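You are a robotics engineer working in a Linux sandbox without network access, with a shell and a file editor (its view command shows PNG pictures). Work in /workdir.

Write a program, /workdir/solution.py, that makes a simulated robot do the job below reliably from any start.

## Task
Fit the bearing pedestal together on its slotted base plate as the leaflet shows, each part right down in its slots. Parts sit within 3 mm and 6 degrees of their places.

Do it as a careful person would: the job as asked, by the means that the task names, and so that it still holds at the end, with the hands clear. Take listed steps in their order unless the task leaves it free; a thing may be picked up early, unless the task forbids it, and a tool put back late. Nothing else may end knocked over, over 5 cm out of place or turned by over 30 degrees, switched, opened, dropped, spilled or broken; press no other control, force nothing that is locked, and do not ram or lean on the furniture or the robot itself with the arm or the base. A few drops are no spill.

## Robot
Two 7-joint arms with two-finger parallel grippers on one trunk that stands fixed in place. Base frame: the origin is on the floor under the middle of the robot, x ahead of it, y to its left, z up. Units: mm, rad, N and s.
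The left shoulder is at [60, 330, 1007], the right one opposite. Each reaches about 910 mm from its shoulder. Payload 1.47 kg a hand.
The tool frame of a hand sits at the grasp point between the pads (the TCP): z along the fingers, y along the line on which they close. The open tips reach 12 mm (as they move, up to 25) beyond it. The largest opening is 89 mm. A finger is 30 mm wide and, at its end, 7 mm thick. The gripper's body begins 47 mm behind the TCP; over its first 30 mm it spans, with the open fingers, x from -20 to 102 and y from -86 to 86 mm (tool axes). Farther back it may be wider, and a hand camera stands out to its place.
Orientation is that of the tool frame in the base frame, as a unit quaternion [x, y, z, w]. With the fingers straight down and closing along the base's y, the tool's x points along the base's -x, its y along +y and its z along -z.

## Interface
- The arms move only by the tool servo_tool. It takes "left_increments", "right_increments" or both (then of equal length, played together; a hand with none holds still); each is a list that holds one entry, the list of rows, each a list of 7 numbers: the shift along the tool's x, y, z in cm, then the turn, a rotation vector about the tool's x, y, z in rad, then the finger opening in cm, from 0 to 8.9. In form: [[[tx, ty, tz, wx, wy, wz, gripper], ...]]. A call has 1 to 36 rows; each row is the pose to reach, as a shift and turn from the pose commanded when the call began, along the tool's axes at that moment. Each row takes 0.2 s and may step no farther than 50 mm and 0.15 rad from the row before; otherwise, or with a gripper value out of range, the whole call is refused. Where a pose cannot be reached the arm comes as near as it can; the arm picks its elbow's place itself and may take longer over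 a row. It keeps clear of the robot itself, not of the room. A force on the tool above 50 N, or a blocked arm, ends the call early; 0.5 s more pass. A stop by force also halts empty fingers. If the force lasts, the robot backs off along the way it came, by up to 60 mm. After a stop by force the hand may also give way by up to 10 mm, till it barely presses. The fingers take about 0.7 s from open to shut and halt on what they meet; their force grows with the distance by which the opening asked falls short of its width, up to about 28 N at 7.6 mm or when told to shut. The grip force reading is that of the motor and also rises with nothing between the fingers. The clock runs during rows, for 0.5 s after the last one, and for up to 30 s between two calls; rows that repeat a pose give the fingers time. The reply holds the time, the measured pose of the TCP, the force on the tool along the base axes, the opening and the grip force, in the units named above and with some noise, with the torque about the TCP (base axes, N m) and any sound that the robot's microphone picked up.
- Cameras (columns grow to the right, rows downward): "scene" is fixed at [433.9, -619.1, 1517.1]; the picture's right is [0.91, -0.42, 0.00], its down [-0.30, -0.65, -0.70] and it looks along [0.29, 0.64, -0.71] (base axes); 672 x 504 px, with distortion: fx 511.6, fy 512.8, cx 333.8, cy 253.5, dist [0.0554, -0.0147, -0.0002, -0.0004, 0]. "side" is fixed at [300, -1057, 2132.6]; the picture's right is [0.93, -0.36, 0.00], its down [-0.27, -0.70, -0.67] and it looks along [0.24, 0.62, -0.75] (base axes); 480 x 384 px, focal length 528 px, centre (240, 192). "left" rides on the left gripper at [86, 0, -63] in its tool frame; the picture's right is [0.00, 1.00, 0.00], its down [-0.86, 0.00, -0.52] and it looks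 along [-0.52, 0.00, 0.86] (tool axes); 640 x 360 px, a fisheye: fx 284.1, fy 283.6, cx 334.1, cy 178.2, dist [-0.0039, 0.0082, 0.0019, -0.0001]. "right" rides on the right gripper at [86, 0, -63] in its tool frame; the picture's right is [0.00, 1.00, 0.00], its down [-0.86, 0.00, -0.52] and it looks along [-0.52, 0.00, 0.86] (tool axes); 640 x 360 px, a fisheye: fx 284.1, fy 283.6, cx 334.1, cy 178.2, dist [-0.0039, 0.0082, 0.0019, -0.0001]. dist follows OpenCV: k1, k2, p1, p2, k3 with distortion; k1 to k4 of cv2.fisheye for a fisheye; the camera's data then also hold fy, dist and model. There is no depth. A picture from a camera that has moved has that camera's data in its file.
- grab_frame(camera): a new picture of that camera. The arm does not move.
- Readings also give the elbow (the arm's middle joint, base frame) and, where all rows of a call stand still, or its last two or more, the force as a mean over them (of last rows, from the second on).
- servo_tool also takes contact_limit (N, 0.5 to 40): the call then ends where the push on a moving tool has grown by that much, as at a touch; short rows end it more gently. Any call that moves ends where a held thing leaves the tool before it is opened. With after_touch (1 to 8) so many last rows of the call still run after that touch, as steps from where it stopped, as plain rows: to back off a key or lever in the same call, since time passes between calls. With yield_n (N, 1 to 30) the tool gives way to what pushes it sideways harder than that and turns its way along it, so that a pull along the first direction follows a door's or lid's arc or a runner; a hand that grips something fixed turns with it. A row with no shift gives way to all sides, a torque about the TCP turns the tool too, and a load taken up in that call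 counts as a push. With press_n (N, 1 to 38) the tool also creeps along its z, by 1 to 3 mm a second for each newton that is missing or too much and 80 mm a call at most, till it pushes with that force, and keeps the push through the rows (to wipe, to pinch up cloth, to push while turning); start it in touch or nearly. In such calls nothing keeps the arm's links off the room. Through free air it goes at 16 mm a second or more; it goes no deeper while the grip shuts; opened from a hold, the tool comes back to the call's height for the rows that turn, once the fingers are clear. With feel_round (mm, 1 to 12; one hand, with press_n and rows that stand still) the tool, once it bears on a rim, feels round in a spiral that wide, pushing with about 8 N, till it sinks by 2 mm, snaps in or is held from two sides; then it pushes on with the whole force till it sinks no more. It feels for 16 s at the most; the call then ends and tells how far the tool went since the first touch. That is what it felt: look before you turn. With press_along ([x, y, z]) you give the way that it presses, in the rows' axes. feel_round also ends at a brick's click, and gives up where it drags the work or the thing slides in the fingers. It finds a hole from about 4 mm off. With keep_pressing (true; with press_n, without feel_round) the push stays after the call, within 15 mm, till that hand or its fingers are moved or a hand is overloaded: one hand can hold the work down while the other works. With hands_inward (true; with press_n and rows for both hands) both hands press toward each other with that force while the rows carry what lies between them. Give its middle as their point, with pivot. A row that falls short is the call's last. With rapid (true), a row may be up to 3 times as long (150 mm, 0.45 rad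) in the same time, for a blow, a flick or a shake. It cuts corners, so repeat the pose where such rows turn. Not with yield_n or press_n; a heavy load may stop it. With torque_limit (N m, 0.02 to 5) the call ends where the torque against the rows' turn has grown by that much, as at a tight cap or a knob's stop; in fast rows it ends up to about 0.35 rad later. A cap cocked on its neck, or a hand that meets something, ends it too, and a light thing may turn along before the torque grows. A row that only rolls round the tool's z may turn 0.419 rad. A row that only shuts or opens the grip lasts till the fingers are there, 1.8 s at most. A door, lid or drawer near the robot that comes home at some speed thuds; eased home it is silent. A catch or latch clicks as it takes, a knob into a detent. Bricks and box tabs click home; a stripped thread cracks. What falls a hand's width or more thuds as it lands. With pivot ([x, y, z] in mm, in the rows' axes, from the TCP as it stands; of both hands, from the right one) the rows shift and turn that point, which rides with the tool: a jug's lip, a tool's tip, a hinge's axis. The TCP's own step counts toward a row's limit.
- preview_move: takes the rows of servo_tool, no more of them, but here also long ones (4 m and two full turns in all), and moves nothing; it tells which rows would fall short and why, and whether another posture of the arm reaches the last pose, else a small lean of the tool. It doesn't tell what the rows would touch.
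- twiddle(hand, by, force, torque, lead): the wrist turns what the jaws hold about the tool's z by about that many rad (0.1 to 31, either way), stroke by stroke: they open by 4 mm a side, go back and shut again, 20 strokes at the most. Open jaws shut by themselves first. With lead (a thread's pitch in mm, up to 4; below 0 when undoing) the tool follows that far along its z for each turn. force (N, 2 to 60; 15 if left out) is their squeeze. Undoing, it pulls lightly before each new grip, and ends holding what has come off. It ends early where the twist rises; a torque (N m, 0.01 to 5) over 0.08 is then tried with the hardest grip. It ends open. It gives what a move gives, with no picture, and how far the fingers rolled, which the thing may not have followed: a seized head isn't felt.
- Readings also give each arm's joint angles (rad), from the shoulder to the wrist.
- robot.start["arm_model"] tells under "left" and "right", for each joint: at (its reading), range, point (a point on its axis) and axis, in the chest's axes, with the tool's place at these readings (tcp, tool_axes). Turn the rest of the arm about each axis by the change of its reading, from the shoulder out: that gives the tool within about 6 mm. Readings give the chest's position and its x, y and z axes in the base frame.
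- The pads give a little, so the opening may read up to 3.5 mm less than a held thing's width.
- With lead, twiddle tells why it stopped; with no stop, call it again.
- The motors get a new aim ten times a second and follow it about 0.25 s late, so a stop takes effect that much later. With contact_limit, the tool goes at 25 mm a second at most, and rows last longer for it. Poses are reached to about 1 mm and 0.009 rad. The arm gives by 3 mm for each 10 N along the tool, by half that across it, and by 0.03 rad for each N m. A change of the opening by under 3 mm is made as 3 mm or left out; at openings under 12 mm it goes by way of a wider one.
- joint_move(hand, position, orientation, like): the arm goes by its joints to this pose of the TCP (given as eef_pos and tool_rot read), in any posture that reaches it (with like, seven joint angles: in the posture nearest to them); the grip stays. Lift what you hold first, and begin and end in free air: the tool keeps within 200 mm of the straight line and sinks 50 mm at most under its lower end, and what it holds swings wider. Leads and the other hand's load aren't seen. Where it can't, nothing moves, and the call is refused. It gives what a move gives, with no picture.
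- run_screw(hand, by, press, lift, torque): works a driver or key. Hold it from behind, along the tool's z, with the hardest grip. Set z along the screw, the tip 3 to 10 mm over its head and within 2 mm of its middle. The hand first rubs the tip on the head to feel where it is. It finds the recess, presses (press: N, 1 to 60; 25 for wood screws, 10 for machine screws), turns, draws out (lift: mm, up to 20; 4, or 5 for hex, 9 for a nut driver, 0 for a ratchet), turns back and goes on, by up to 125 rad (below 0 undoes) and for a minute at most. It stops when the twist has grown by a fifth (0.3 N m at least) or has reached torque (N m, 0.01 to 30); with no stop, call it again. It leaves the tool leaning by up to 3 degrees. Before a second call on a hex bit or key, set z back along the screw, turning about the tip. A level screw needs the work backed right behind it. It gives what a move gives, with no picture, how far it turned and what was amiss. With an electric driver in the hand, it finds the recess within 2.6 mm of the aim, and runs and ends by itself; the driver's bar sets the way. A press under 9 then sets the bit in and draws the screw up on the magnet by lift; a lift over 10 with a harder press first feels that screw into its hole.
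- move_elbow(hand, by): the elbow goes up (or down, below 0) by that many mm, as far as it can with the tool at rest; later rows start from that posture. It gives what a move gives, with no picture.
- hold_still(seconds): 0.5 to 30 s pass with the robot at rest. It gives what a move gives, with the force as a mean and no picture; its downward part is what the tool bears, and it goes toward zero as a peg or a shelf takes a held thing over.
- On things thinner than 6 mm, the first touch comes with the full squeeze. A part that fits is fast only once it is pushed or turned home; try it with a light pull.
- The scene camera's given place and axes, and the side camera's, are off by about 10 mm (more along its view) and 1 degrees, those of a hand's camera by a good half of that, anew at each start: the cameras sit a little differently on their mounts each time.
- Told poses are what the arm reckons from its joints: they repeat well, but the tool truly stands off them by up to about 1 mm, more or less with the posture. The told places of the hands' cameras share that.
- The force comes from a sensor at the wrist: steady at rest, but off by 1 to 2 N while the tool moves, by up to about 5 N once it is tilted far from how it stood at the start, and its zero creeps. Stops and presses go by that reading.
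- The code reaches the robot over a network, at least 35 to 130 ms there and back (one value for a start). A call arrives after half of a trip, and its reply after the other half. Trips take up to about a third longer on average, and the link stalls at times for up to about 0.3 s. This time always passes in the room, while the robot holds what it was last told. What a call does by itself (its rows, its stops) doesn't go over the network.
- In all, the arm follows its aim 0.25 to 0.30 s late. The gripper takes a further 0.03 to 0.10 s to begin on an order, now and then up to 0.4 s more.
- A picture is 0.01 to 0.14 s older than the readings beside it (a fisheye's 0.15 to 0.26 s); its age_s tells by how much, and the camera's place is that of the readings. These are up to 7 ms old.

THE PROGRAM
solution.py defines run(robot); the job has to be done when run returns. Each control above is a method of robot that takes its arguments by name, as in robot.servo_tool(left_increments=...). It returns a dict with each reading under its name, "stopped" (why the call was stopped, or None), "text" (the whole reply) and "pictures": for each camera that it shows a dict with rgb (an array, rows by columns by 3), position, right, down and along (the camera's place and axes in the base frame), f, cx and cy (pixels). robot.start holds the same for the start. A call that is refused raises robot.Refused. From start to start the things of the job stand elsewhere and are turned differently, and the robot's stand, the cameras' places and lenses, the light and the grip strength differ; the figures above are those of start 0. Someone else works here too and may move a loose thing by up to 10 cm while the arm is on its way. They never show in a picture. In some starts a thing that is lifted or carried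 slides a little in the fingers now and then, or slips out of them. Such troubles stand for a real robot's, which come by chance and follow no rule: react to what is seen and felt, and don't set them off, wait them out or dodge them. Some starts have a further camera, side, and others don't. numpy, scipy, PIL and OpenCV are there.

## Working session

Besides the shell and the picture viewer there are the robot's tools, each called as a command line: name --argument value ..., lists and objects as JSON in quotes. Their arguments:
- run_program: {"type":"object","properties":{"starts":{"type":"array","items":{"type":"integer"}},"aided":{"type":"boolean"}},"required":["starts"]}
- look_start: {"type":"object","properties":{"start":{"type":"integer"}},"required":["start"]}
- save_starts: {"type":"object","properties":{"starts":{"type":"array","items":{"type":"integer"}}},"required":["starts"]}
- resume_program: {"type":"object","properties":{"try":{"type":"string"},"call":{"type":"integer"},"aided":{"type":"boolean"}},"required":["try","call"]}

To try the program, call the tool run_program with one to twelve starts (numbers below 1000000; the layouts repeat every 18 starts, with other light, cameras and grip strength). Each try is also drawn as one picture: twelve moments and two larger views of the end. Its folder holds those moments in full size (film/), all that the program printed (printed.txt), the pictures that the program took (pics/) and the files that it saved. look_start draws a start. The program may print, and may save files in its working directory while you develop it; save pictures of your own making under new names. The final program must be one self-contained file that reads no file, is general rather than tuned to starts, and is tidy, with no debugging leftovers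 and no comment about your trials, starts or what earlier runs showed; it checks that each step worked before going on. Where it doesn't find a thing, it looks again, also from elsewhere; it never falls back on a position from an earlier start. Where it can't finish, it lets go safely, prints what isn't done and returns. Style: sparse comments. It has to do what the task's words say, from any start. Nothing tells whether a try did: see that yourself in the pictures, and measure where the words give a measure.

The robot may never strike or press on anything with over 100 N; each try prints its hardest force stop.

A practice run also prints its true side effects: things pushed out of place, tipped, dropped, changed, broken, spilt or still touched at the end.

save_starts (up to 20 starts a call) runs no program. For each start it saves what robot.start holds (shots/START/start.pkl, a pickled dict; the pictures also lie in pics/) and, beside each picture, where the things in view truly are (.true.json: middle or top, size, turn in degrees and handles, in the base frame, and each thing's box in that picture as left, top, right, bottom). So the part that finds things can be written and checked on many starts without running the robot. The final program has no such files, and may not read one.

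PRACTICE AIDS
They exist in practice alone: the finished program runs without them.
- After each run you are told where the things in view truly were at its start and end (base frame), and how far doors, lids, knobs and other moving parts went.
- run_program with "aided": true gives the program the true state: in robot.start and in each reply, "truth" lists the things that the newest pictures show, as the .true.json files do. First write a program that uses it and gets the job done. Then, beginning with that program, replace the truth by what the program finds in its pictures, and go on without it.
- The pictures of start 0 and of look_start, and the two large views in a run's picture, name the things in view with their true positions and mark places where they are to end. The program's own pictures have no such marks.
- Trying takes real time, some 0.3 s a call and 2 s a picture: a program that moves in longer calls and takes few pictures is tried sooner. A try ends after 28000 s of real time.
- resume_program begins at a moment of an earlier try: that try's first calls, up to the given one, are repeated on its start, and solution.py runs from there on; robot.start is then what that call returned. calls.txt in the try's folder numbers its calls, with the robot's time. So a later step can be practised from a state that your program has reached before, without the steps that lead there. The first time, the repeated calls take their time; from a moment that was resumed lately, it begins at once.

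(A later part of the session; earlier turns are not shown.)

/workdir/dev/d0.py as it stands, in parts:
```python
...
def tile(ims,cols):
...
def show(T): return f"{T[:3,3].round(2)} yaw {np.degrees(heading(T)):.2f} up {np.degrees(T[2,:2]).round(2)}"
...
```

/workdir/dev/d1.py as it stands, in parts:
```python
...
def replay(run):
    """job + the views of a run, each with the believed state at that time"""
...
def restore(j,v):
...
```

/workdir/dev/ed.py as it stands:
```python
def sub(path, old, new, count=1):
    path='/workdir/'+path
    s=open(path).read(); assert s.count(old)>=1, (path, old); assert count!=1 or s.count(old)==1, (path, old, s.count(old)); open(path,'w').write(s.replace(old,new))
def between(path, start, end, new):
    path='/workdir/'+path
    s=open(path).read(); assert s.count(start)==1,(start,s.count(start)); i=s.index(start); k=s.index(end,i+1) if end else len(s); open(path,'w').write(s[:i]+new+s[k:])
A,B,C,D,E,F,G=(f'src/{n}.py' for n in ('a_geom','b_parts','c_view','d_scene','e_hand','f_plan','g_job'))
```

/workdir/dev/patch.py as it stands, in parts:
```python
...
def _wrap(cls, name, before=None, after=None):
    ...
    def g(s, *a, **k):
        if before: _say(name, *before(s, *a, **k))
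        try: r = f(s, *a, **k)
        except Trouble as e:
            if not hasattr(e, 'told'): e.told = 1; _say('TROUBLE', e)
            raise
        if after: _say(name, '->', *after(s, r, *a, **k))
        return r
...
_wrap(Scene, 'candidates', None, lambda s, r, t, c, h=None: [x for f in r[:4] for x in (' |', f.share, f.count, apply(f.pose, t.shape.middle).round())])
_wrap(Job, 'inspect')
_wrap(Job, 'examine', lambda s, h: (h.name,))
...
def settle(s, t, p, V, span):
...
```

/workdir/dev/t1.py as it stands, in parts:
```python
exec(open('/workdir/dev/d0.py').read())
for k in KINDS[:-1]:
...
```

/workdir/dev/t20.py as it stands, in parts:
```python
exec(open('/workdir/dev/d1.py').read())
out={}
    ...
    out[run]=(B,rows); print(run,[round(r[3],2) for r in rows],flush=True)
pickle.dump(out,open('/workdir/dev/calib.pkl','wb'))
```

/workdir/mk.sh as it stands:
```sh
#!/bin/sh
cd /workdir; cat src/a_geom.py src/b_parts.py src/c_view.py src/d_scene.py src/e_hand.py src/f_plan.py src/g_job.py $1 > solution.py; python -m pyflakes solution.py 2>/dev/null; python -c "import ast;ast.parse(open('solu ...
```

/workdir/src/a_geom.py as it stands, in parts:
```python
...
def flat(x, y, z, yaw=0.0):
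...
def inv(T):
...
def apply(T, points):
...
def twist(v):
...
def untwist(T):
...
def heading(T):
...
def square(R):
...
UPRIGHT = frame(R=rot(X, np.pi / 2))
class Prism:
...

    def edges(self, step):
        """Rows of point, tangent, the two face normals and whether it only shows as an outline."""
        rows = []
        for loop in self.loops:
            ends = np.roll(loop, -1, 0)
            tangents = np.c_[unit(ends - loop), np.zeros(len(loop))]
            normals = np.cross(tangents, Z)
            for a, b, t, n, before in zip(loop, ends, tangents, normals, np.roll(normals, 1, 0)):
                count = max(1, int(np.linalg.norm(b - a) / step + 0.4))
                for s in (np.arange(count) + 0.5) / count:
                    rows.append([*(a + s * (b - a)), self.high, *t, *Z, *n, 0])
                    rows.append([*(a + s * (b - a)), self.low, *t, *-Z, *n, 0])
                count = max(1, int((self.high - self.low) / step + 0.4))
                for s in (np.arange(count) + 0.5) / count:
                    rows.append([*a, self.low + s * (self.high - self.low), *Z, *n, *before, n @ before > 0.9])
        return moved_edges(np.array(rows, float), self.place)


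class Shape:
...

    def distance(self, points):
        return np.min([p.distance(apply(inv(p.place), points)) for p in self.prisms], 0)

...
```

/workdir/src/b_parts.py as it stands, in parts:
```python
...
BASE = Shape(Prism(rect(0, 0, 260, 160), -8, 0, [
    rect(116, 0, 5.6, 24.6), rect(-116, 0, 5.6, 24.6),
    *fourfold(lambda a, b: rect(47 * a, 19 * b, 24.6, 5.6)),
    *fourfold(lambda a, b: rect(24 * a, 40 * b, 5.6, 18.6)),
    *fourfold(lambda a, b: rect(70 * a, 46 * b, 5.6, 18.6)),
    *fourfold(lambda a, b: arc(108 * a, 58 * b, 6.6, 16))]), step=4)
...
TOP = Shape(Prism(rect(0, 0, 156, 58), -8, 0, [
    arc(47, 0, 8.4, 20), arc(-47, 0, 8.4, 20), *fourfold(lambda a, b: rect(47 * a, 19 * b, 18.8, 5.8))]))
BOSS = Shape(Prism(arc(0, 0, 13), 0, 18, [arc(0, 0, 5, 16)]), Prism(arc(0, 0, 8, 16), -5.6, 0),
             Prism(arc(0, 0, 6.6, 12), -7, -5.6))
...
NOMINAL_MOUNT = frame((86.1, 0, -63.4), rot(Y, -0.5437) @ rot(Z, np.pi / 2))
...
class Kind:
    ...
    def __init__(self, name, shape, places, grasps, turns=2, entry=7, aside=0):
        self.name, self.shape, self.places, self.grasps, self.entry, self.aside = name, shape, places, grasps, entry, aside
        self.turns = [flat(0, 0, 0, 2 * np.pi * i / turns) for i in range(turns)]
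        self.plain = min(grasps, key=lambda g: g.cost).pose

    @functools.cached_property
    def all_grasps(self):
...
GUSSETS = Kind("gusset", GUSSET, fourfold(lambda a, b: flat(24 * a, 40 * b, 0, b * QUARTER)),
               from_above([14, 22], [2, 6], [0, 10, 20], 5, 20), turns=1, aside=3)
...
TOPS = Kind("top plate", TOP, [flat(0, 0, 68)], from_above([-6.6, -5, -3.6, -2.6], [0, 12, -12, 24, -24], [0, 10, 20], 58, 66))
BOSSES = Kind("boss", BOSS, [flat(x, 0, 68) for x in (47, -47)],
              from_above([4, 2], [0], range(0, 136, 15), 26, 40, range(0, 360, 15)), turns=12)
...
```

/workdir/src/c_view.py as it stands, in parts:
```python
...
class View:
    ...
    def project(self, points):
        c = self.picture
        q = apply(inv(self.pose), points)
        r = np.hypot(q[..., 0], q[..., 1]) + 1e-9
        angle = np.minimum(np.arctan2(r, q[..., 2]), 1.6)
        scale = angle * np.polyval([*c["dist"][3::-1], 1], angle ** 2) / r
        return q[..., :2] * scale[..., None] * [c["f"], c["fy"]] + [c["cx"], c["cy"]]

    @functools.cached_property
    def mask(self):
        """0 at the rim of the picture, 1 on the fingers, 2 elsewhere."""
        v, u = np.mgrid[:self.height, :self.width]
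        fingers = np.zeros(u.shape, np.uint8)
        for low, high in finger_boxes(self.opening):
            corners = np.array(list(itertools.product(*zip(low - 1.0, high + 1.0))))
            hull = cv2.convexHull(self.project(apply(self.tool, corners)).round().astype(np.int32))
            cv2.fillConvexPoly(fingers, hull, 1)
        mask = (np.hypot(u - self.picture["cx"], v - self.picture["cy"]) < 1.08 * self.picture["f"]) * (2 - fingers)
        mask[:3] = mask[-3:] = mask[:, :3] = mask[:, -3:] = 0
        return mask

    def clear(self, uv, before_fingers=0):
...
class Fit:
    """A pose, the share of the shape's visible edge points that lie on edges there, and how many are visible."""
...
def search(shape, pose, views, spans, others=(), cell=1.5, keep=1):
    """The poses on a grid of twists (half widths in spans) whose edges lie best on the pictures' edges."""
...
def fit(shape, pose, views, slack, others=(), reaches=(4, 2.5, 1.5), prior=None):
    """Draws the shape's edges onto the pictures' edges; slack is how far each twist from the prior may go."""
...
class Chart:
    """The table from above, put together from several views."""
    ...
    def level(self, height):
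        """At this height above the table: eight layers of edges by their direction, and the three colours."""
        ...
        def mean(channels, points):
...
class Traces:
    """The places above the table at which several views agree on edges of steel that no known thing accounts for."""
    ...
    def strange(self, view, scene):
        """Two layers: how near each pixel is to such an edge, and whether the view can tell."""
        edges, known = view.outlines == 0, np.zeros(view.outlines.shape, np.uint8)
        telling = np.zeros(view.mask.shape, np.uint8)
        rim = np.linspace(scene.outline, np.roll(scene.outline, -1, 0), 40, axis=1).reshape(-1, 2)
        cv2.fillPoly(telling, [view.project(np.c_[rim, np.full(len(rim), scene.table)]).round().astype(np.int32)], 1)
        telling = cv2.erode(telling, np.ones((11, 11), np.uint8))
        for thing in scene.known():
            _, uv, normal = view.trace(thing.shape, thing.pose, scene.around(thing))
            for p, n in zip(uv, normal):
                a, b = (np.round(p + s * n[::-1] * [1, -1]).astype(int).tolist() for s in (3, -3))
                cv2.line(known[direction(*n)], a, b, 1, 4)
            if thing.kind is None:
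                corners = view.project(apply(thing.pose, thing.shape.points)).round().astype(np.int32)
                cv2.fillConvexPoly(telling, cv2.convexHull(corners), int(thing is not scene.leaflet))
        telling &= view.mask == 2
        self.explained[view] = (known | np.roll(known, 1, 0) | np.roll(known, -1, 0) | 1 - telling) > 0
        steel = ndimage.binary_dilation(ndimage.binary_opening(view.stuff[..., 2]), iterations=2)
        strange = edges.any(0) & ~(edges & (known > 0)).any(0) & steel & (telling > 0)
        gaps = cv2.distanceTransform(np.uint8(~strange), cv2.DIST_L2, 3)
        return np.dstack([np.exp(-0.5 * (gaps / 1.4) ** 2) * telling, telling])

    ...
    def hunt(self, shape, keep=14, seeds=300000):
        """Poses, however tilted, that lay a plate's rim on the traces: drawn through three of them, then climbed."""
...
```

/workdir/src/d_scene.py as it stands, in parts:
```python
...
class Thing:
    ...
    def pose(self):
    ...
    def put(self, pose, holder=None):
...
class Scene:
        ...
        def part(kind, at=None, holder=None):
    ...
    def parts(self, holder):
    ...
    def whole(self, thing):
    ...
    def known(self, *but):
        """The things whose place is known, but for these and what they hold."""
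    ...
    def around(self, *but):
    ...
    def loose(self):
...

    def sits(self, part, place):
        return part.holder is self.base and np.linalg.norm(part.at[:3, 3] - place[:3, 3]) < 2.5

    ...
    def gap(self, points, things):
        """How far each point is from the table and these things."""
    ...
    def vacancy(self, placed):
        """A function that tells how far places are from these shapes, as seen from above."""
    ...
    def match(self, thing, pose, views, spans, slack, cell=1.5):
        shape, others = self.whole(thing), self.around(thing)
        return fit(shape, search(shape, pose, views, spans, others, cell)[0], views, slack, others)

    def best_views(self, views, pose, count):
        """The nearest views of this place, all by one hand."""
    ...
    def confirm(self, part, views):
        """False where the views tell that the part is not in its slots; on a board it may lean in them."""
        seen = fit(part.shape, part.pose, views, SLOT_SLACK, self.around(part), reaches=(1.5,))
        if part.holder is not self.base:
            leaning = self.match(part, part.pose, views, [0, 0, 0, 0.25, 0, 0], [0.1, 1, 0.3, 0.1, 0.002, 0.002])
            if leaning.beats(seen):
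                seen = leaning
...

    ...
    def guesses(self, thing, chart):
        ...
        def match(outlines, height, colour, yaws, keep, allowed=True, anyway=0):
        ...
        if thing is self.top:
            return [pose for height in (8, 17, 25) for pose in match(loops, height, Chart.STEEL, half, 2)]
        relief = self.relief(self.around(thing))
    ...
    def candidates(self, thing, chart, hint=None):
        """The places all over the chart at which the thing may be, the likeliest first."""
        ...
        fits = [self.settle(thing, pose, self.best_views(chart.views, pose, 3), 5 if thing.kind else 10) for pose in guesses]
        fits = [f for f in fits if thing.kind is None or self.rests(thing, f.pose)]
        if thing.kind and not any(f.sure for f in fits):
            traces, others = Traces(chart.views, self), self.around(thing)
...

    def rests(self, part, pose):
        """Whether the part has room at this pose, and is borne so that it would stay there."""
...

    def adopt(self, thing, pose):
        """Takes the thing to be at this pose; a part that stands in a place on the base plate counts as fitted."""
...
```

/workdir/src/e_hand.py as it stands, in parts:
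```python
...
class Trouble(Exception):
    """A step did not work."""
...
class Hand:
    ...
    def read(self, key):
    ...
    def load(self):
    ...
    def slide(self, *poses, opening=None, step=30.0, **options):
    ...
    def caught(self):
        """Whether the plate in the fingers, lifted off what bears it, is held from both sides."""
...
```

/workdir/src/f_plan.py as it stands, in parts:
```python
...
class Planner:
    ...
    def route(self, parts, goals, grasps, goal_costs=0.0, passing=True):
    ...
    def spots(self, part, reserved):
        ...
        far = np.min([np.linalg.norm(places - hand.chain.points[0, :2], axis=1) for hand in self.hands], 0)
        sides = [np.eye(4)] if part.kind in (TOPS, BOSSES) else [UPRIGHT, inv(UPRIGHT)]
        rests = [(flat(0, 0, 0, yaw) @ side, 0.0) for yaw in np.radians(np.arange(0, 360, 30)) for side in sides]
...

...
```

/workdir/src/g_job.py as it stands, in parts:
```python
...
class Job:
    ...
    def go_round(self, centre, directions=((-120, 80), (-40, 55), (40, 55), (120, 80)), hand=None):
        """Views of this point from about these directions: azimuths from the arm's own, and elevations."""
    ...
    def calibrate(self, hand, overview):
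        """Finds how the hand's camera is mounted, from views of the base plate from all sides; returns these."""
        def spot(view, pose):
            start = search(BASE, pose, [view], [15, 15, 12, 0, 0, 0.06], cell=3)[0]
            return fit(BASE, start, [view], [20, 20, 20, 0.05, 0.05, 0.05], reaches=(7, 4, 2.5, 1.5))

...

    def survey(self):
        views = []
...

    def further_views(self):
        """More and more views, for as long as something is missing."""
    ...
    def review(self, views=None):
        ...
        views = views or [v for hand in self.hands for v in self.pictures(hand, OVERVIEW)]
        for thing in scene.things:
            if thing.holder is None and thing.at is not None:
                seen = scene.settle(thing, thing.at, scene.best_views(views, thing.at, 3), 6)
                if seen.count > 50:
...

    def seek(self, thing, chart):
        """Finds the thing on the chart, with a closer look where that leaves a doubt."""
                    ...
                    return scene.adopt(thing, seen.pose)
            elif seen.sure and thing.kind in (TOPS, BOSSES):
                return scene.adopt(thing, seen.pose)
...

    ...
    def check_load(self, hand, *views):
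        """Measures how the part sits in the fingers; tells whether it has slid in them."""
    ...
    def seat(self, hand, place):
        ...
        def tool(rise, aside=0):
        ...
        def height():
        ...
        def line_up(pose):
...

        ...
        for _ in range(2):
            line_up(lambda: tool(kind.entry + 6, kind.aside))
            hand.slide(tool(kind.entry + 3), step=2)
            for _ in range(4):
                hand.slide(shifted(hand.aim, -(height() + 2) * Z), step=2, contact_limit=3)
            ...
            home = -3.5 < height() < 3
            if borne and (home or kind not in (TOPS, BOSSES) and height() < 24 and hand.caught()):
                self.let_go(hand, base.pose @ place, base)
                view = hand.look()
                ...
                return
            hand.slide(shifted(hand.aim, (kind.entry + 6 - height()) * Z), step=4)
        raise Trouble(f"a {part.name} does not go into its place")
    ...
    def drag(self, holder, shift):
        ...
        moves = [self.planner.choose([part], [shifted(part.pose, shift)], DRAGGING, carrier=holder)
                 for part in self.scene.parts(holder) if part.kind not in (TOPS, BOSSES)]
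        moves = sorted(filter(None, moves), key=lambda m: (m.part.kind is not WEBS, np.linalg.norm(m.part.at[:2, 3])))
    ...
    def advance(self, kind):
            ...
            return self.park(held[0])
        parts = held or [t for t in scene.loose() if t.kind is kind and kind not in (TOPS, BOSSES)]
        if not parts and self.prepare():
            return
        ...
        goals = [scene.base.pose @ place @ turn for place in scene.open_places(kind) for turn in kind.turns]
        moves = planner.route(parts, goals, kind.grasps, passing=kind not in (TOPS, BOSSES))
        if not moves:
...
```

```bash
cd /workdir; cat > dev/t21.py <<'E'
exec(open('/workdir/dev/d0.py').read())
out=pickle.load(open('/workdir/dev/calib.pkl','rb'))
def solve(rows,B,hands,tp=0.03,far=True,power=1,arm=150):
    rows=[r for i,r in enumerate(rows) if r[0] in hands and (far or i%8>=4)]
    def misses(z):
        R=[]
        for name,cam,f,_,_ in rows:
            m=z[6+6*hands.index(name):][:6]
            w=(250/np.linalg.norm((cam-f)[:3,3]))**power
            R.append(untwist(inv(B@twist(z[:6]))@cam@twist(m)@inv(cam)@f)*np.repeat([1,arm],3)*w)
        return np.r_[np.ravel(R),z[6:]*np.tile(np.repeat([tp,15],3),len(hands)),0.3*z[2]]
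    r=least_squares(misses,np.zeros(6+6*len(hands)),loss='soft_l1' if 0 else 'linear')
    return r.x,r.fun.std()
d=np.repeat([1,57.3],3); D={}
for run,(B,rows) in out.items():
    B=flat(*B[:2,3],748,heading(B)); line=run
    for tag,k in (('now',dict(far=False,power=0)),('far',dict(far=True,power=1)),('far2',dict(far=True,power=1,tp=0.015))):
        (l,sl),(r,sr)=solve(rows,B,['left'],**k),solve(rows,B,['right'],**k)
        D.setdefault(tag,[]).append((l[:6]-r[:6])*d)
        if tag!='far2': line+=f' | {tag} {((l[:6]-r[:6])*d).round(2)} {sl:.2f} {sr:.2f}'
    z,s=solve(rows,B,['left','right'])
    print(line,f'joint {s:.2f}', ((z[12:]-r[6:])*d).round(2))
for k,v in D.items(): print(k,np.sqrt(np.mean(np.square(v),0)).round(2),np.abs(v).max(0).round(2))
E
python dev/t21.py
```

```text
017_start0 | now [ 1.41 -0.56  0.58 -0.05 -0.19  0.2 ] 0.17 0.13 | far [ 1.33 -0.43  0.09 -0.04 -0.26  0.16] 0.30 0.20 joint 0.35 [-0.18 -0.    0.17  0.02  0.05 -0.12]
017_start1 | now [-0.91 -0.46  0.15 -0.   -0.02 -0.55] 0.08 0.09 | far [-1.22 -0.36  0.34 -0.06  0.1  -0.12] 0.21 0.16 joint 0.27 [ 0.01  0.39 -0.88  0.   -0.02  0.02]
017_start10 | now [ 0.81  0.52 -0.48  0.09 -0.11 -0.1 ] 0.12 0.12 | far [ 0.65  0.33 -0.09  0.08 -0.1   0.05] 0.15 0.16 joint 0.19 [ 0.09 -0.29  0.53 -0.01 -0.01  0.04]
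017_start12 | now [-0.77 -1.37 -0.79 -0.11  0.04  0.14] 0.12 0.10 | far [-0.84 -1.21 -0.64 -0.09  0.09  0.08] 0.15 0.23 joint 0.29 [ 0.09 -0.46  0.98 -0.02 -0.01  0.07]
017_start13 | now [-0.27 -0.1   0.95  0.02 -0.1   0.18] 0.11 0.13 | far [-0.37 -0.23  1.04  0.03 -0.07  0.15] 0.13 0.21 joint 0.19 [-0.11  0.29 -0.66  0.    0.02 -0.06]
017_start17 | now [ 1.24 -0.49  0.13  0.16 -0.14  0.04] 0.11 0.13 | far [ 1.13 -0.63  0.33  0.15 -0.18 -0.1 ] 0.15 0.15 joint 0.27 [ 0.1   0.08 -0.22 -0.01 -0.03  0.1 ]
017_start3 | now [-0.95 -0.72 -1.49 -0.12 -0.09 -0.27] 0.11 0.15 | far [-1.38 -0.81 -1.07 -0.15  0.   -0.24] 0.20 0.29 joint 0.35 [ 0.08  0.14 -0.4  -0.   -0.03  0.06]
017_start9 | now [-0.26  0.18  0.04 -0.02  0.03  0.15] 0.09 0.10 | far [-0.34  0.08  0.17 -0.02  0.03  0.08] 0.11 0.12 joint 0.13 [-0.08  0.06 -0.15  0.    0.01 -0.04]
023_start0 | now [ 1.49 -0.63  0.78 -0.09 -0.19  0.04] 0.13 0.13 | far [ 1.4  -0.52  0.36 -0.05 -0.19  0.18] 0.23 0.15 joint 0.30 [-0.2   0.    0.13  0.01  0.05 -0.12]
023_start1 | now [-0.95 -0.39  0.04 -0.02 -0.01 -0.55] 0.13 0.11 | far [-1.12 -0.35  0.03 -0.08  0.11 -0.09] 0.21 0.15 joint 0.26 [ 0.    0.29 -0.67  0.   -0.02  0.01]
023_start12 | now [-0.79 -1.61 -0.55 -0.05  0.08  0.18] 0.11 0.11 | far [-0.84 -1.34 -0.47 -0.05  0.08  0.1 ] 0.18 0.20 joint 0.30 [ 0.1  -0.45  0.96 -0.02 -0.01  0.07]
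023_start2 | now [ 0.27 -0.74  0.26 -0.08  0.02  0.1 ] 0.16 0.11 | far [ 0.25 -0.57  0.33 -0.07 -0.02  0.07] 0.17 0.19 joint 0.21 [-0.02 -0.08  0.19 -0.    0.01 -0.01]
023_start3 | now [-1.12 -0.57 -1.11 -0.08 -0.02 -0.18] 0.10 0.15 | far [-1.45 -0.68 -0.84 -0.12  0.04 -0.21] 0.16 0.27 joint 0.34 [ 0.05  0.22 -0.54 -0.   -0.03  0.04]
023_start4 | now [-1.91  1.12  0.46  0.12  0.03 -0.14] 0.12 0.10 | far [-1.95  1.16  0.43  0.14  0.08 -0.06] 0.24 0.18 joint 0.40 [-0.1   0.69 -1.49  0.03  0.   -0.06]
023_start5 | now [ 0.   -0.87  0.75 -0.11  0.05  0.03] 0.12 0.11 | far [ 0.01 -0.82  0.62 -0.08  0.    0.07] 0.16 0.13 joint 0.20 [ 0.   -0.11  0.24 -0.    0.01  0.01]
023_start9 | now [-0.37  0.19  0.02  0.01  0.03  0.21] 0.10 0.10 | far [-0.41  0.08 -0.02  0.02  0.01  0.04] 0.12 0.13 joint 0.14 [-0.08  0.01 -0.03  0.    0.01 -0.04]
024_start10 | now [ 0.92  0.3  -0.24  0.07 -0.12 -0.04] 0.10 0.09 | far [ 0.75  0.09  0.1   0.08 -0.1   0.08] 0.14 0.12 joint 0.18 [ 0.12 -0.25  0.42 -0.01 -0.01  0.04]
024_start11 | now [ 0.38 -0.6  -0.32 -0.11 -0.12 -0.29] 0.11 0.13 | far [ 0.22 -0.53 -0.29 -0.05 -0.    0.08] 0.20 0.18 joint 0.21 [ 0.02 -0.17  0.35 -0.01 -0.    0.02]
024_start13 | now [-0.04 -0.06  0.22  0.   -0.1   0.16] 0.11 0.11 | far [-0.17 -0.22  0.5   0.05 -0.05  0.09] 0.14 0.20 joint 0.18 [-0.07  0.16 -0.36 -0.    0.01 -0.03]
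024_start14 | now [ 0.38  0.9   0.11  0.08 -0.02 -0.04] 0.10 0.10 | far [ 0.35  0.84 -0.15  0.06  0.01  0.07] 0.15 0.12 joint 0.19 [-0.01 -0.26  0.6  -0.    0.01 -0.01]
024_start15 | now [ 0.91  0.09  0.08 -0.06 -0.07  0.04] 0.13 0.11 | far [ 0.83  0.2   0.03 -0.06 -0.07  0.03] 0.16 0.15 joint 0.20 [-0.11 -0.    0.05  0.01  0.02 -0.06]
024_start6 | now [ 0.5  -0.4   0.86 -0.1   0.01 -0.2 ] 0.13 0.09 | far [ 0.45 -0.39  0.54 -0.09  0.02 -0.01] 0.18 0.12 joint 0.18 [-0.02 -0.   -0.02  0.    0.01 -0.01]
024_start7 | now [-1.23 -1.57  0.07 -0.15  0.2   0.12] 0.07 0.16 | far [-1.21 -1.57 -0.25 -0.11  0.2  -0.06] 0.14 0.17 joint 0.35 [-0.19  0.54 -1.07  0.03  0.01 -0.09]
024_start8 | now [ 0.21 -0.86  0.12  0.02 -0.11  0.33] 0.12 0.11 | far [ 0.25 -0.45  0.12 -0.01 -0.08  0.05] 0.23 0.12 joint 0.20 [-0.02 -0.07  0.19  0.    0.01 -0.02]
now [0.9  0.77 0.59 0.08 0.1  0.23] [1.91 1.61 1.49 0.16 0.2  0.55]
far [0.93 0.7  0.47 0.08 0.1  0.11] [1.95 1.57 1.07 0.15 0.26 0.24]
far2 [0.93 0.7  0.47 0.08 0.1  0.11] [1.95 1.57 1.1  0.15 0.26 0.24]
```

```bash
cd /workdir; cat > /tmp/e.py <<'E'
exec(open('/workdir/dev/ed.py').read())
between(G,'''        def misses(z):''','''    def survey''','''        def misses(z):
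            rows = [untwist(inv(base @ twist(z[6:])) @ v.pose @ twist(z[:6]) @ inv(v.pose) @ f.pose)
                    * 250 / np.linalg.norm((v.pose - base)[:3, 3]) for v, f in sightings]
            return np.r_[np.ravel(rows * np.repeat([1, 150], 3)), z[:6] * np.repeat([0.02, 10], 3), 0.3 * z[8]]

        hand.mount, fits = NOMINAL_MOUNT, []
        for view in overview:
            chart = Chart([view], self.scene.table)
            guesses = chart.match(BASE.prisms[0].loops, 8, chart.level(8)[Chart.STEEL], np.radians(np.arange(0, 180, 2.5)), 2)
            fits += [spot(view, pose, 20) for pose in guesses]
        rough = max(fits, key=lambda f: f.merit, default=Fit(None))
        if rough.share < 0.45:
            return None
        base = flat(*rough.pose[:2, 3], self.scene.table + 8, heading(rough.pose))
        views = self.go_round(base[:3, 3], ((-135, 85), (-45, 45), (45, 50), (135, 80)), hand)
        for span in (30, 6):
            sightings = [(view, f) for view in overview + views if (f := spot(view, base, span)).share > 0.45]
            if sum(view in views for view, _ in sightings) < 3:
                return None
            result = least_squares(misses, np.zeros(12), loss="cauchy")
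            hand.mount, base = hand.mount @ twist(result.x[:6]), base @ twist(result.x[6:])
        return views if np.percentile(np.abs(result.fun), 80) < 0.8 else None

''')
sub(G,'''        def spot(view, pose):
            start = search(BASE, pose, [view], [15, 15, 12, 0, 0, 0.06], cell=3)[0]''','''        def spot(view, pose, span):
            start = search(BASE, pose, [view], [span, span, 0.6 * span, 0, 0, span / 500], cell=3)[0]''')
E
python /tmp/e.py; cat > dev/t22.py <<'E'
exec(open('/workdir/dev/d1.py').read())
out=pickle.load(open('/workdir/dev/calib.pkl','rb')); d=np.repeat([1,57.3],3)
ls=least_squares
def least_squares(*a,**k):
    r=ls(*a,**k); print(f'   n={(len(r.fun)-7)//6} p80={np.percentile(np.abs(r.fun),80):.2f} max={np.abs(r.fun).max():.2f}',end=''); return r
for run in sys.argv[1:] or out:
    j,V=replay(run); print(run)
    for h,A in zip(j.hands,(V[:8],V[8:16])):
        j.go_round=lambda *a:A[4:]; t0=time.time()
        r=j.calibrate(h,A[:4]); print(' ',h.name,bool(r),(untwist(inv(NOMINAL_MOUNT)@h.mount)*d).round(2),round(time.time()-t0,1),flush=True)
E
python dev/t22.py 024_start7 023_start1 024_start13 023_start4 024_start11 024_start6
```

```text
024_start7
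   n=8 p80=0.15 max=0.36   n=8 p80=0.16 max=0.36  left True [ 1.64 -1.08  5.67  0.29 -0.03  0.31] 5.8
   n=8 p80=0.22 max=0.38   n=8 p80=0.21 max=0.37  right True [ -0.04 -14.68   1.98  -0.3    0.34  -0.09] 6.0
023_start1
   n=8 p80=0.26 max=0.68   n=8 p80=0.24 max=0.70  left True [ 1.98 -4.87  8.7  -0.38 -0.1   0.22] 6.0
   n=8 p80=0.13 max=0.60   n=8 p80=0.12 max=0.56  right True [ 5.79 -1.24 -8.18  0.45 -0.19 -0.01] 6.1
024_start13
   n=8 p80=0.16 max=0.35   n=8 p80=0.17 max=0.37  left True [-0.62  1.82 12.63  0.18  0.1   0.11] 5.3
   n=8 p80=0.23 max=0.84   n=8 p80=0.23 max=0.92  right True [ 1.03 -1.35 -7.95  0.04 -0.57 -0.69] 5.2
023_start4
   n=8 p80=0.20 max=1.06   n=8 p80=0.20 max=1.36  left True [ 9.47  1.74  6.56 -0.02  0.7   0.51] 5.2
   n=8 p80=0.15 max=0.56   n=8 p80=0.15 max=0.68  right True [ 6.33 -4.87  5.22 -0.11  0.07  0.32] 5.7
024_start11
   n=8 p80=0.24 max=0.57   n=8 p80=0.24 max=0.55  left True [ 1.29  4.58  8.33  0.06 -0.21 -0.48] 6.0
   n=8 p80=0.18 max=0.52   n=8 p80=0.19 max=0.55  right True [ 5.25  3.65 -1.07 -0.02  0.58 -0.12] 5.8
024_start6
   n=8 p80=0.17 max=0.44   n=8 p80=0.16 max=0.46  left True [-4.14 -0.62  5.39 -0.09  0.    0.43] 5.3
   n=8 p80=0.13 max=0.37   n=8 p80=0.14 max=0.35  right True [-1.82 -2.1  -6.46  0.04  0.14  0.11] 5.7
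```

```bash
cd /workdir; cp -r src old/src_ctx6; cat > /tmp/e.py <<'E'
exec(open('/workdir/dev/ed.py').read())
sub(A,'''    def edges(self, step):''','''    def faces(self):
        xy = np.argwhere(self.field[::20, ::20] < 0)[:, ::-1] * 5 + self.corner
        return apply(self.place, np.array([(x, y, z) for x, y in xy for z in (self.low, self.high)]))

    def edges(self, step):''')
sub(A,'''    def distance(self, points):
        return np.min(''','''    @functools.cached_property
    def skin(self):
        return np.vstack([self.points, *(p.faces() for p in self.prisms)])

    def distance(self, points):
        return np.min(''')
sub(C,'''        gaps = cv2.distanceTransform(np.uint8(~strange), cv2.DIST_L2, 3)
''','''        gaps = cv2.distanceTransform(np.uint8(~strange), cv2.DIST_L2, 3).clip(0, 30)
''')
sub(D,'''        shape, others = self.whole(thing), self.around(thing)
        return fit(shape, search(shape, pose, views, spans, others, cell)[0], views, slack, others)
''','''        shape, others, fits = self.whole(thing), self.around(thing), []
        for start in search(shape, pose, views, spans, others, cell, keep=3):
            fits.append(fit(shape, start, views, slack, others))
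            if not 0.3 < fits[0].share < 0.66:
                break
        return max(fits, key=lambda f: f.merit)
''')
sub(D,'''        if part.holder is not self.base:
            leaning''','''        if part.holder in (self.large, self.small):
            leaning''')
sub(D,'''"""False where the views tell that the part is not in its slots; on a board it may lean in them."""''','''"""False where the views tell that the part is not where it was; on a board it may lean in its slots."""''')
sub(D,'for height in (8, 17, 25) for pose','for height in (8, 17, 25, 81) for pose')
sub(D,'''        fits = [f for f in fits if thing.kind is None or self.rests(thing, f.pose)]
''','''        fits = [f for f in fits if thing.kind is None or self.rests(thing, f.pose, f.sure)]
''')
between(D,'    def rests(','    def adopt','''    def rests(self, part, pose, borne=False):
        """Whether the part has room at this pose, and is borne so that it would stay there."""
        points = apply(pose, part.shape.skin)
        gaps = self.gap(points, self.known(part))
        contacts = np.float32(points[gaps < 4, :2] - apply(pose, part.shape.middle)[:2])
        borne = borne or len(contacts) and cv2.pointPolygonTest(cv2.convexHull(contacts), (0, 0), True) > -12
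        return borne and np.mean(gaps < -1.5) < 0.2

''')
sub(D,'''    def sits(self, part, place):''','''    def fallen(self, kind):
        """The loose parts of this kind, but for those that are meant to wait on the table."""
        off_base = self.vacancy([(BASE, self.base.pose)])
        return [t for t in self.loose() if t.kind is kind and (kind.racked or off_base(t.pose[:2, 3]) == 0)]

    def sits(self, part, place):''')
sub(B,'''        self.plain = min(grasps, key=lambda g: g.cost).pose
''','''        self.plain = min(grasps, key=lambda g: g.cost).pose
        self.racked = shape not in (TOP, BOSS)
''')
between(G,'''        for thing in scene.things:
            if thing.holder is None and thing.at is not None:
                seen = scene.settle''','''    def seek(''','''        free = [t for t in scene.known() if t.holder is None and not (t.kind and t.kind.racked)]
        for thing in free:
            seen = scene.settle(thing, thing.at, scene.best_views(views, thing.at, 3), 6)
            if seen.count > 50:
                thing.put(seen.pose if seen.share > thing.least_share else None)
        for more in self.further_views():
            views += more
            chart = Chart(views, scene.table)
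            for thing in scene.things:
                if thing.at is None:
                    self.seek(thing, chart)
            missing = [t for t in scene.things if t.at is None and t not in (scene.rest, scene.leaflet)]
            standing = [t for t in scene.known() if t.kind and t.holder not in self.hands and (t.holder or t.kind.racked)]
            missing = missing or [part for part in standing if not self.account_for(part, chart)]
            if not missing:
                return
        raise Trouble(f"a {missing[0].name} was not found")

    def account_for(self, part, chart):
        """Whether the part is where it was, or else is found elsewhere."""
        at, holder = part.at, part.holder
        if not self.scene.confirm(part, self.scene.best_views(chart.views, (holder or part).pose, 4)):
            part.put(None)
            self.seek(part, chart)
        found = part.at is not None
        if not found:
            part.at, part.holder = at, holder
        return found

''')
sub(G,'''        parts = held or [t for t in scene.loose() if t.kind is kind and kind not in (TOPS, BOSSES)]
''','''        parts = held or scene.fallen(kind)
''')
sub(G,'passing=kind not in (TOPS, BOSSES))','passing=kind.racked)')
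sub(G,'''if part.kind not in (TOPS, BOSSES)]''','''if part.kind.racked]''')
sub(G,'''            elif seen.sure and thing.kind in (TOPS, BOSSES):''','''            elif seen.sure and not thing.kind.racked:''')
sub(G,'''            line_up(lambda: tool(kind.entry + 6, kind.aside))
            hand.slide(tool(kind.entry + 3), step=2)
''','''            line_up(lambda: tool(kind.entry + 20, kind.aside))
            hand.slide(tool(kind.entry + 18), step=2)
''')
sub(G,'''            if borne and (home or kind not in (TOPS, BOSSES) and height() < 24 and hand.caught()):
''','''            if borne and (height() < 24 and hand.caught() if kind.racked else home):
''')
sub(G,'''(kind.entry + 6 - height()) * Z), step=4)''','''(kind.entry + 20 - height()) * Z), step=4)''')
sub(F,'''        sides = [np.eye(4)] if part.kind in (TOPS, BOSSES) else [UPRIGHT, inv(UPRIGHT)]''','''        sides = [UPRIGHT, inv(UPRIGHT)] if part.kind.racked else [np.eye(4)]''')
E
python /tmp/e.py; grep -n "TOPS, BOSSES" src/*; cat > dev/t18.py <<'E'
exec(open('/workdir/dev/d1.py').read())
for run,lo,hi in(('024_start8',0,67),('024_start10',0,67),('024_start15',0,67),('024_start6',473,502)):
    j,V=replay(run)
    A=[v for v in V if lo<v.n<=hi]; S=restore(j,A[0] if lo else [v for v in V if v.n>67][0]); t0=time.time()
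    if not lo: S.rest.at=None; S.bosses[0].at=S.bosses[1].at=None
    C=Chart(A,740.)
    print(run,[(show(f.pose),round(f.share,2),f.count) for f in S.candidates(S.top,C)[:2]],time.time()-t0)
    j.seek(S.top,C)
    if not lo:
        print([(show(f.pose),round(f.share,2),f.count) for f in S.candidates(S.rest,C)[:2]])
    else:
        print([j.account_for(p,C) for p in S.parts(S.base)], S.fallen(TOPS))
        m=j.planner.route([S.top],[S.base.pose@TOPS.places[0]@t for t in TOPS.turns],TOPS.grasps,passing=False); print(m)
        S.top.at=None; T=Traces(A,S); 
        for p in T.hunt(TOP)[:3]: print(show(p),S.rests(S.top,p))
E
python dev/t18.py
```

```text
src/b_parts.py:163:KINDS = [WEBS, GUSSETS, RIBS, LUGS, TOPS, BOSSES]
src/d_scene.py:194:        guesses = self.guesses(thing, chart) if thing.kind in (None, TOPS, BOSSES) else []
024_start8 [('[418.6  251.31 765.06] yaw 151.74 up [-0.46  0.08]', np.float64(0.75), 1048), ('[418.76 251.21 765.1 ] yaw 151.74 up [-0.44  0.08]', np.float64(0.75), 1048)] 12.6619713306427
[('[453.84 307.27 756.64] yaw 80.57 up [0.   0.01]', np.float64(0.79), 590)]
024_start10 [('[588.39 487.88 763.15] yaw 98.15 up [-0.05  0.32]', np.float64(0.85), 1133), ('[588.4  487.84 763.22] yaw 98.15 up [-0.06  0.29]', np.float64(0.85), 1133)] 11.848106145858765
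[('[583.72 420.19 755.37] yaw 79.67 up [ 0.01 -0.01]', np.float64(0.62), 495)]
024_start15 [('[460.93 366.2  764.86] yaw 112.41 up [ 6.05 -2.01]', np.float64(0.78), 1130), ('[460.93 366.21 764.87] yaw 112.41 up [ 6.05 -1.95]', np.float64(0.78), 1130)] 12.863827466964722
[('[498.06 316.25 756.33] yaw 103.41 up [ 0.03 -0.02]', np.float64(0.76), 550), ('[470.72 366.47 756.27] yaw 110.52 up [-0.01 -0.  ]', np.float64(0.32), 351)]
024_start6 [('[541.55 -17.28 822.93] yaw 157.65 up [-0.07 -0.04]', np.float64(0.68), 1093), ('[553.85  43.8  750.42] yaw 167.35 up [-0.07  1.49]', np.float64(0.4), 563)] 9.99960446357727
[True, True, True, True, True, True, True, True, True, True] [<__main__.Thing object at 0x7fd304994d00>]
[Move(hand=<__main__.Hand object at 0x7fd3056dbbd0>, part=<__main__.Thing object at 0x7fd304994d00>, grasp=Grasp(pose=array([[-1.,  0.,  0.,  0.],
       [ 0.,  1.,  0.,  0.],
       [ 0.,  0., -1., 14.],
       [ 0.,  0.,  0.,  1.]]), width=58, opening=66, cost=np.float64(0.0)), goal=array([[  0.97393941,   0.22680783,  -0.0004809 , 547.22515284],
       [ -0.22680819,   0.97393423,  -0.00318663,  -6.83842817],
       [ -0.00025439,   0.00321265,   0.99999481, 817.20102796],
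       [  0.        ,   0.        ,   0.        ,   1.        ]]), cost=np.float64(1.228362864388713e-06))]
[540.91 -16.23 818.31] yaw 157.46 up [-1.1   8.26] True
[541.32 -17.98 824.73] yaw 158.12 up [ 0.04 -5.23] True
[540.63 -17.2  819.19] yaw -21.89 up [0.62 5.2 ] True
```

```bash
cd /workdir; cat > dev/t23.py <<'E'
exec(open('/workdir/dev/d1.py').read())
j,V=replay('024_start7'); d=np.repeat([1,57.3],3)
for h,A in zip(j.hands,(V[:8],V[8:16])):
    j.go_round=lambda *a:A[4:]; j.calibrate(h,A[:4])
j.note=lambda *w:print(*[(x*d).round(2) if isinstance(x,np.ndarray) else round(x,2) if isinstance(x,float) else x for x in w])
for n in (326,359,392):
    A=[v for v in V if v.n<=n][-2:]
    for views in (A,A[1:]):
        S=restore(j,A[-1]); h=j.hands[1]; h.grasp=GUSSETS.grasps[0]; p=h.load; p.at=p.at.copy(); p.at[1,3]=0
        print(j.check_load(h,*views))
E
python dev/t23.py
```

```text
held 0.32 103 [ 0.27  0.14 -0.34 -0.09  0.19  0.02] 0.79 102 [ 0.02  0.13 11.14 -0.03  2.78  0.02]
True
held 0.16 76 [ 0.36 -0.01  0.    0.    0.25 -0.  ] 0.73 73 [-0.06 -0.04 11.13  0.03  2.86 -0.  ]
True
held 0.3 102 [ 0.01  0.23 -0.22 -0.13  0.06  0.03] 0.87 104 [-0.15  0.23 10.91 -0.1   2.76  0.03]
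True
held 0.18 76 [ 0.11  0.01 -0.22 -0.    0.08 -0.  ] 0.83 75 [-0.19 -0.05 10.89  0.04  2.78 -0.  ]
True
held 0.19 103 [ 0.09  0.16 -0.01 -0.09  0.09  0.02] 0.87 105 [ 2.62  0.16 16.25 -0.01  5.84  0.01]
True
held 0.01 76 [ 0.15  0.   -0.03 -0.    0.14 -0.  ] 0.83 70 [ 2.64 -0.03 16.26  0.03  5.89 -0.  ]
True
```

```bash
cd /workdir; sed -i "s/_wrap(Job, 'inspect')/_wrap(Job, 'inspect'); _wrap(Job, 'account_for', None, lambda s, r, p, c: (p.name, r) if not r else ())/" dev/patch.py; sed -i "s/        if after: _say(name, '->', \*after(s, r, \*a, \*\*k))/        if after and (w := after(s, r, *a, **k)) != (): _say(name, '->', *w)/" dev/patch.py; ./mk.sh dev/patch.py; tail -2 /tmp/mon.txt
```

```text
2092 solution.py
15:28:33 3984 855 2837 13 0.90 0.56 0.55 3/135 15782 2
15:29:03 3984 654 3049 13 0.87 0.59 0.56 4/136 15817 2
```

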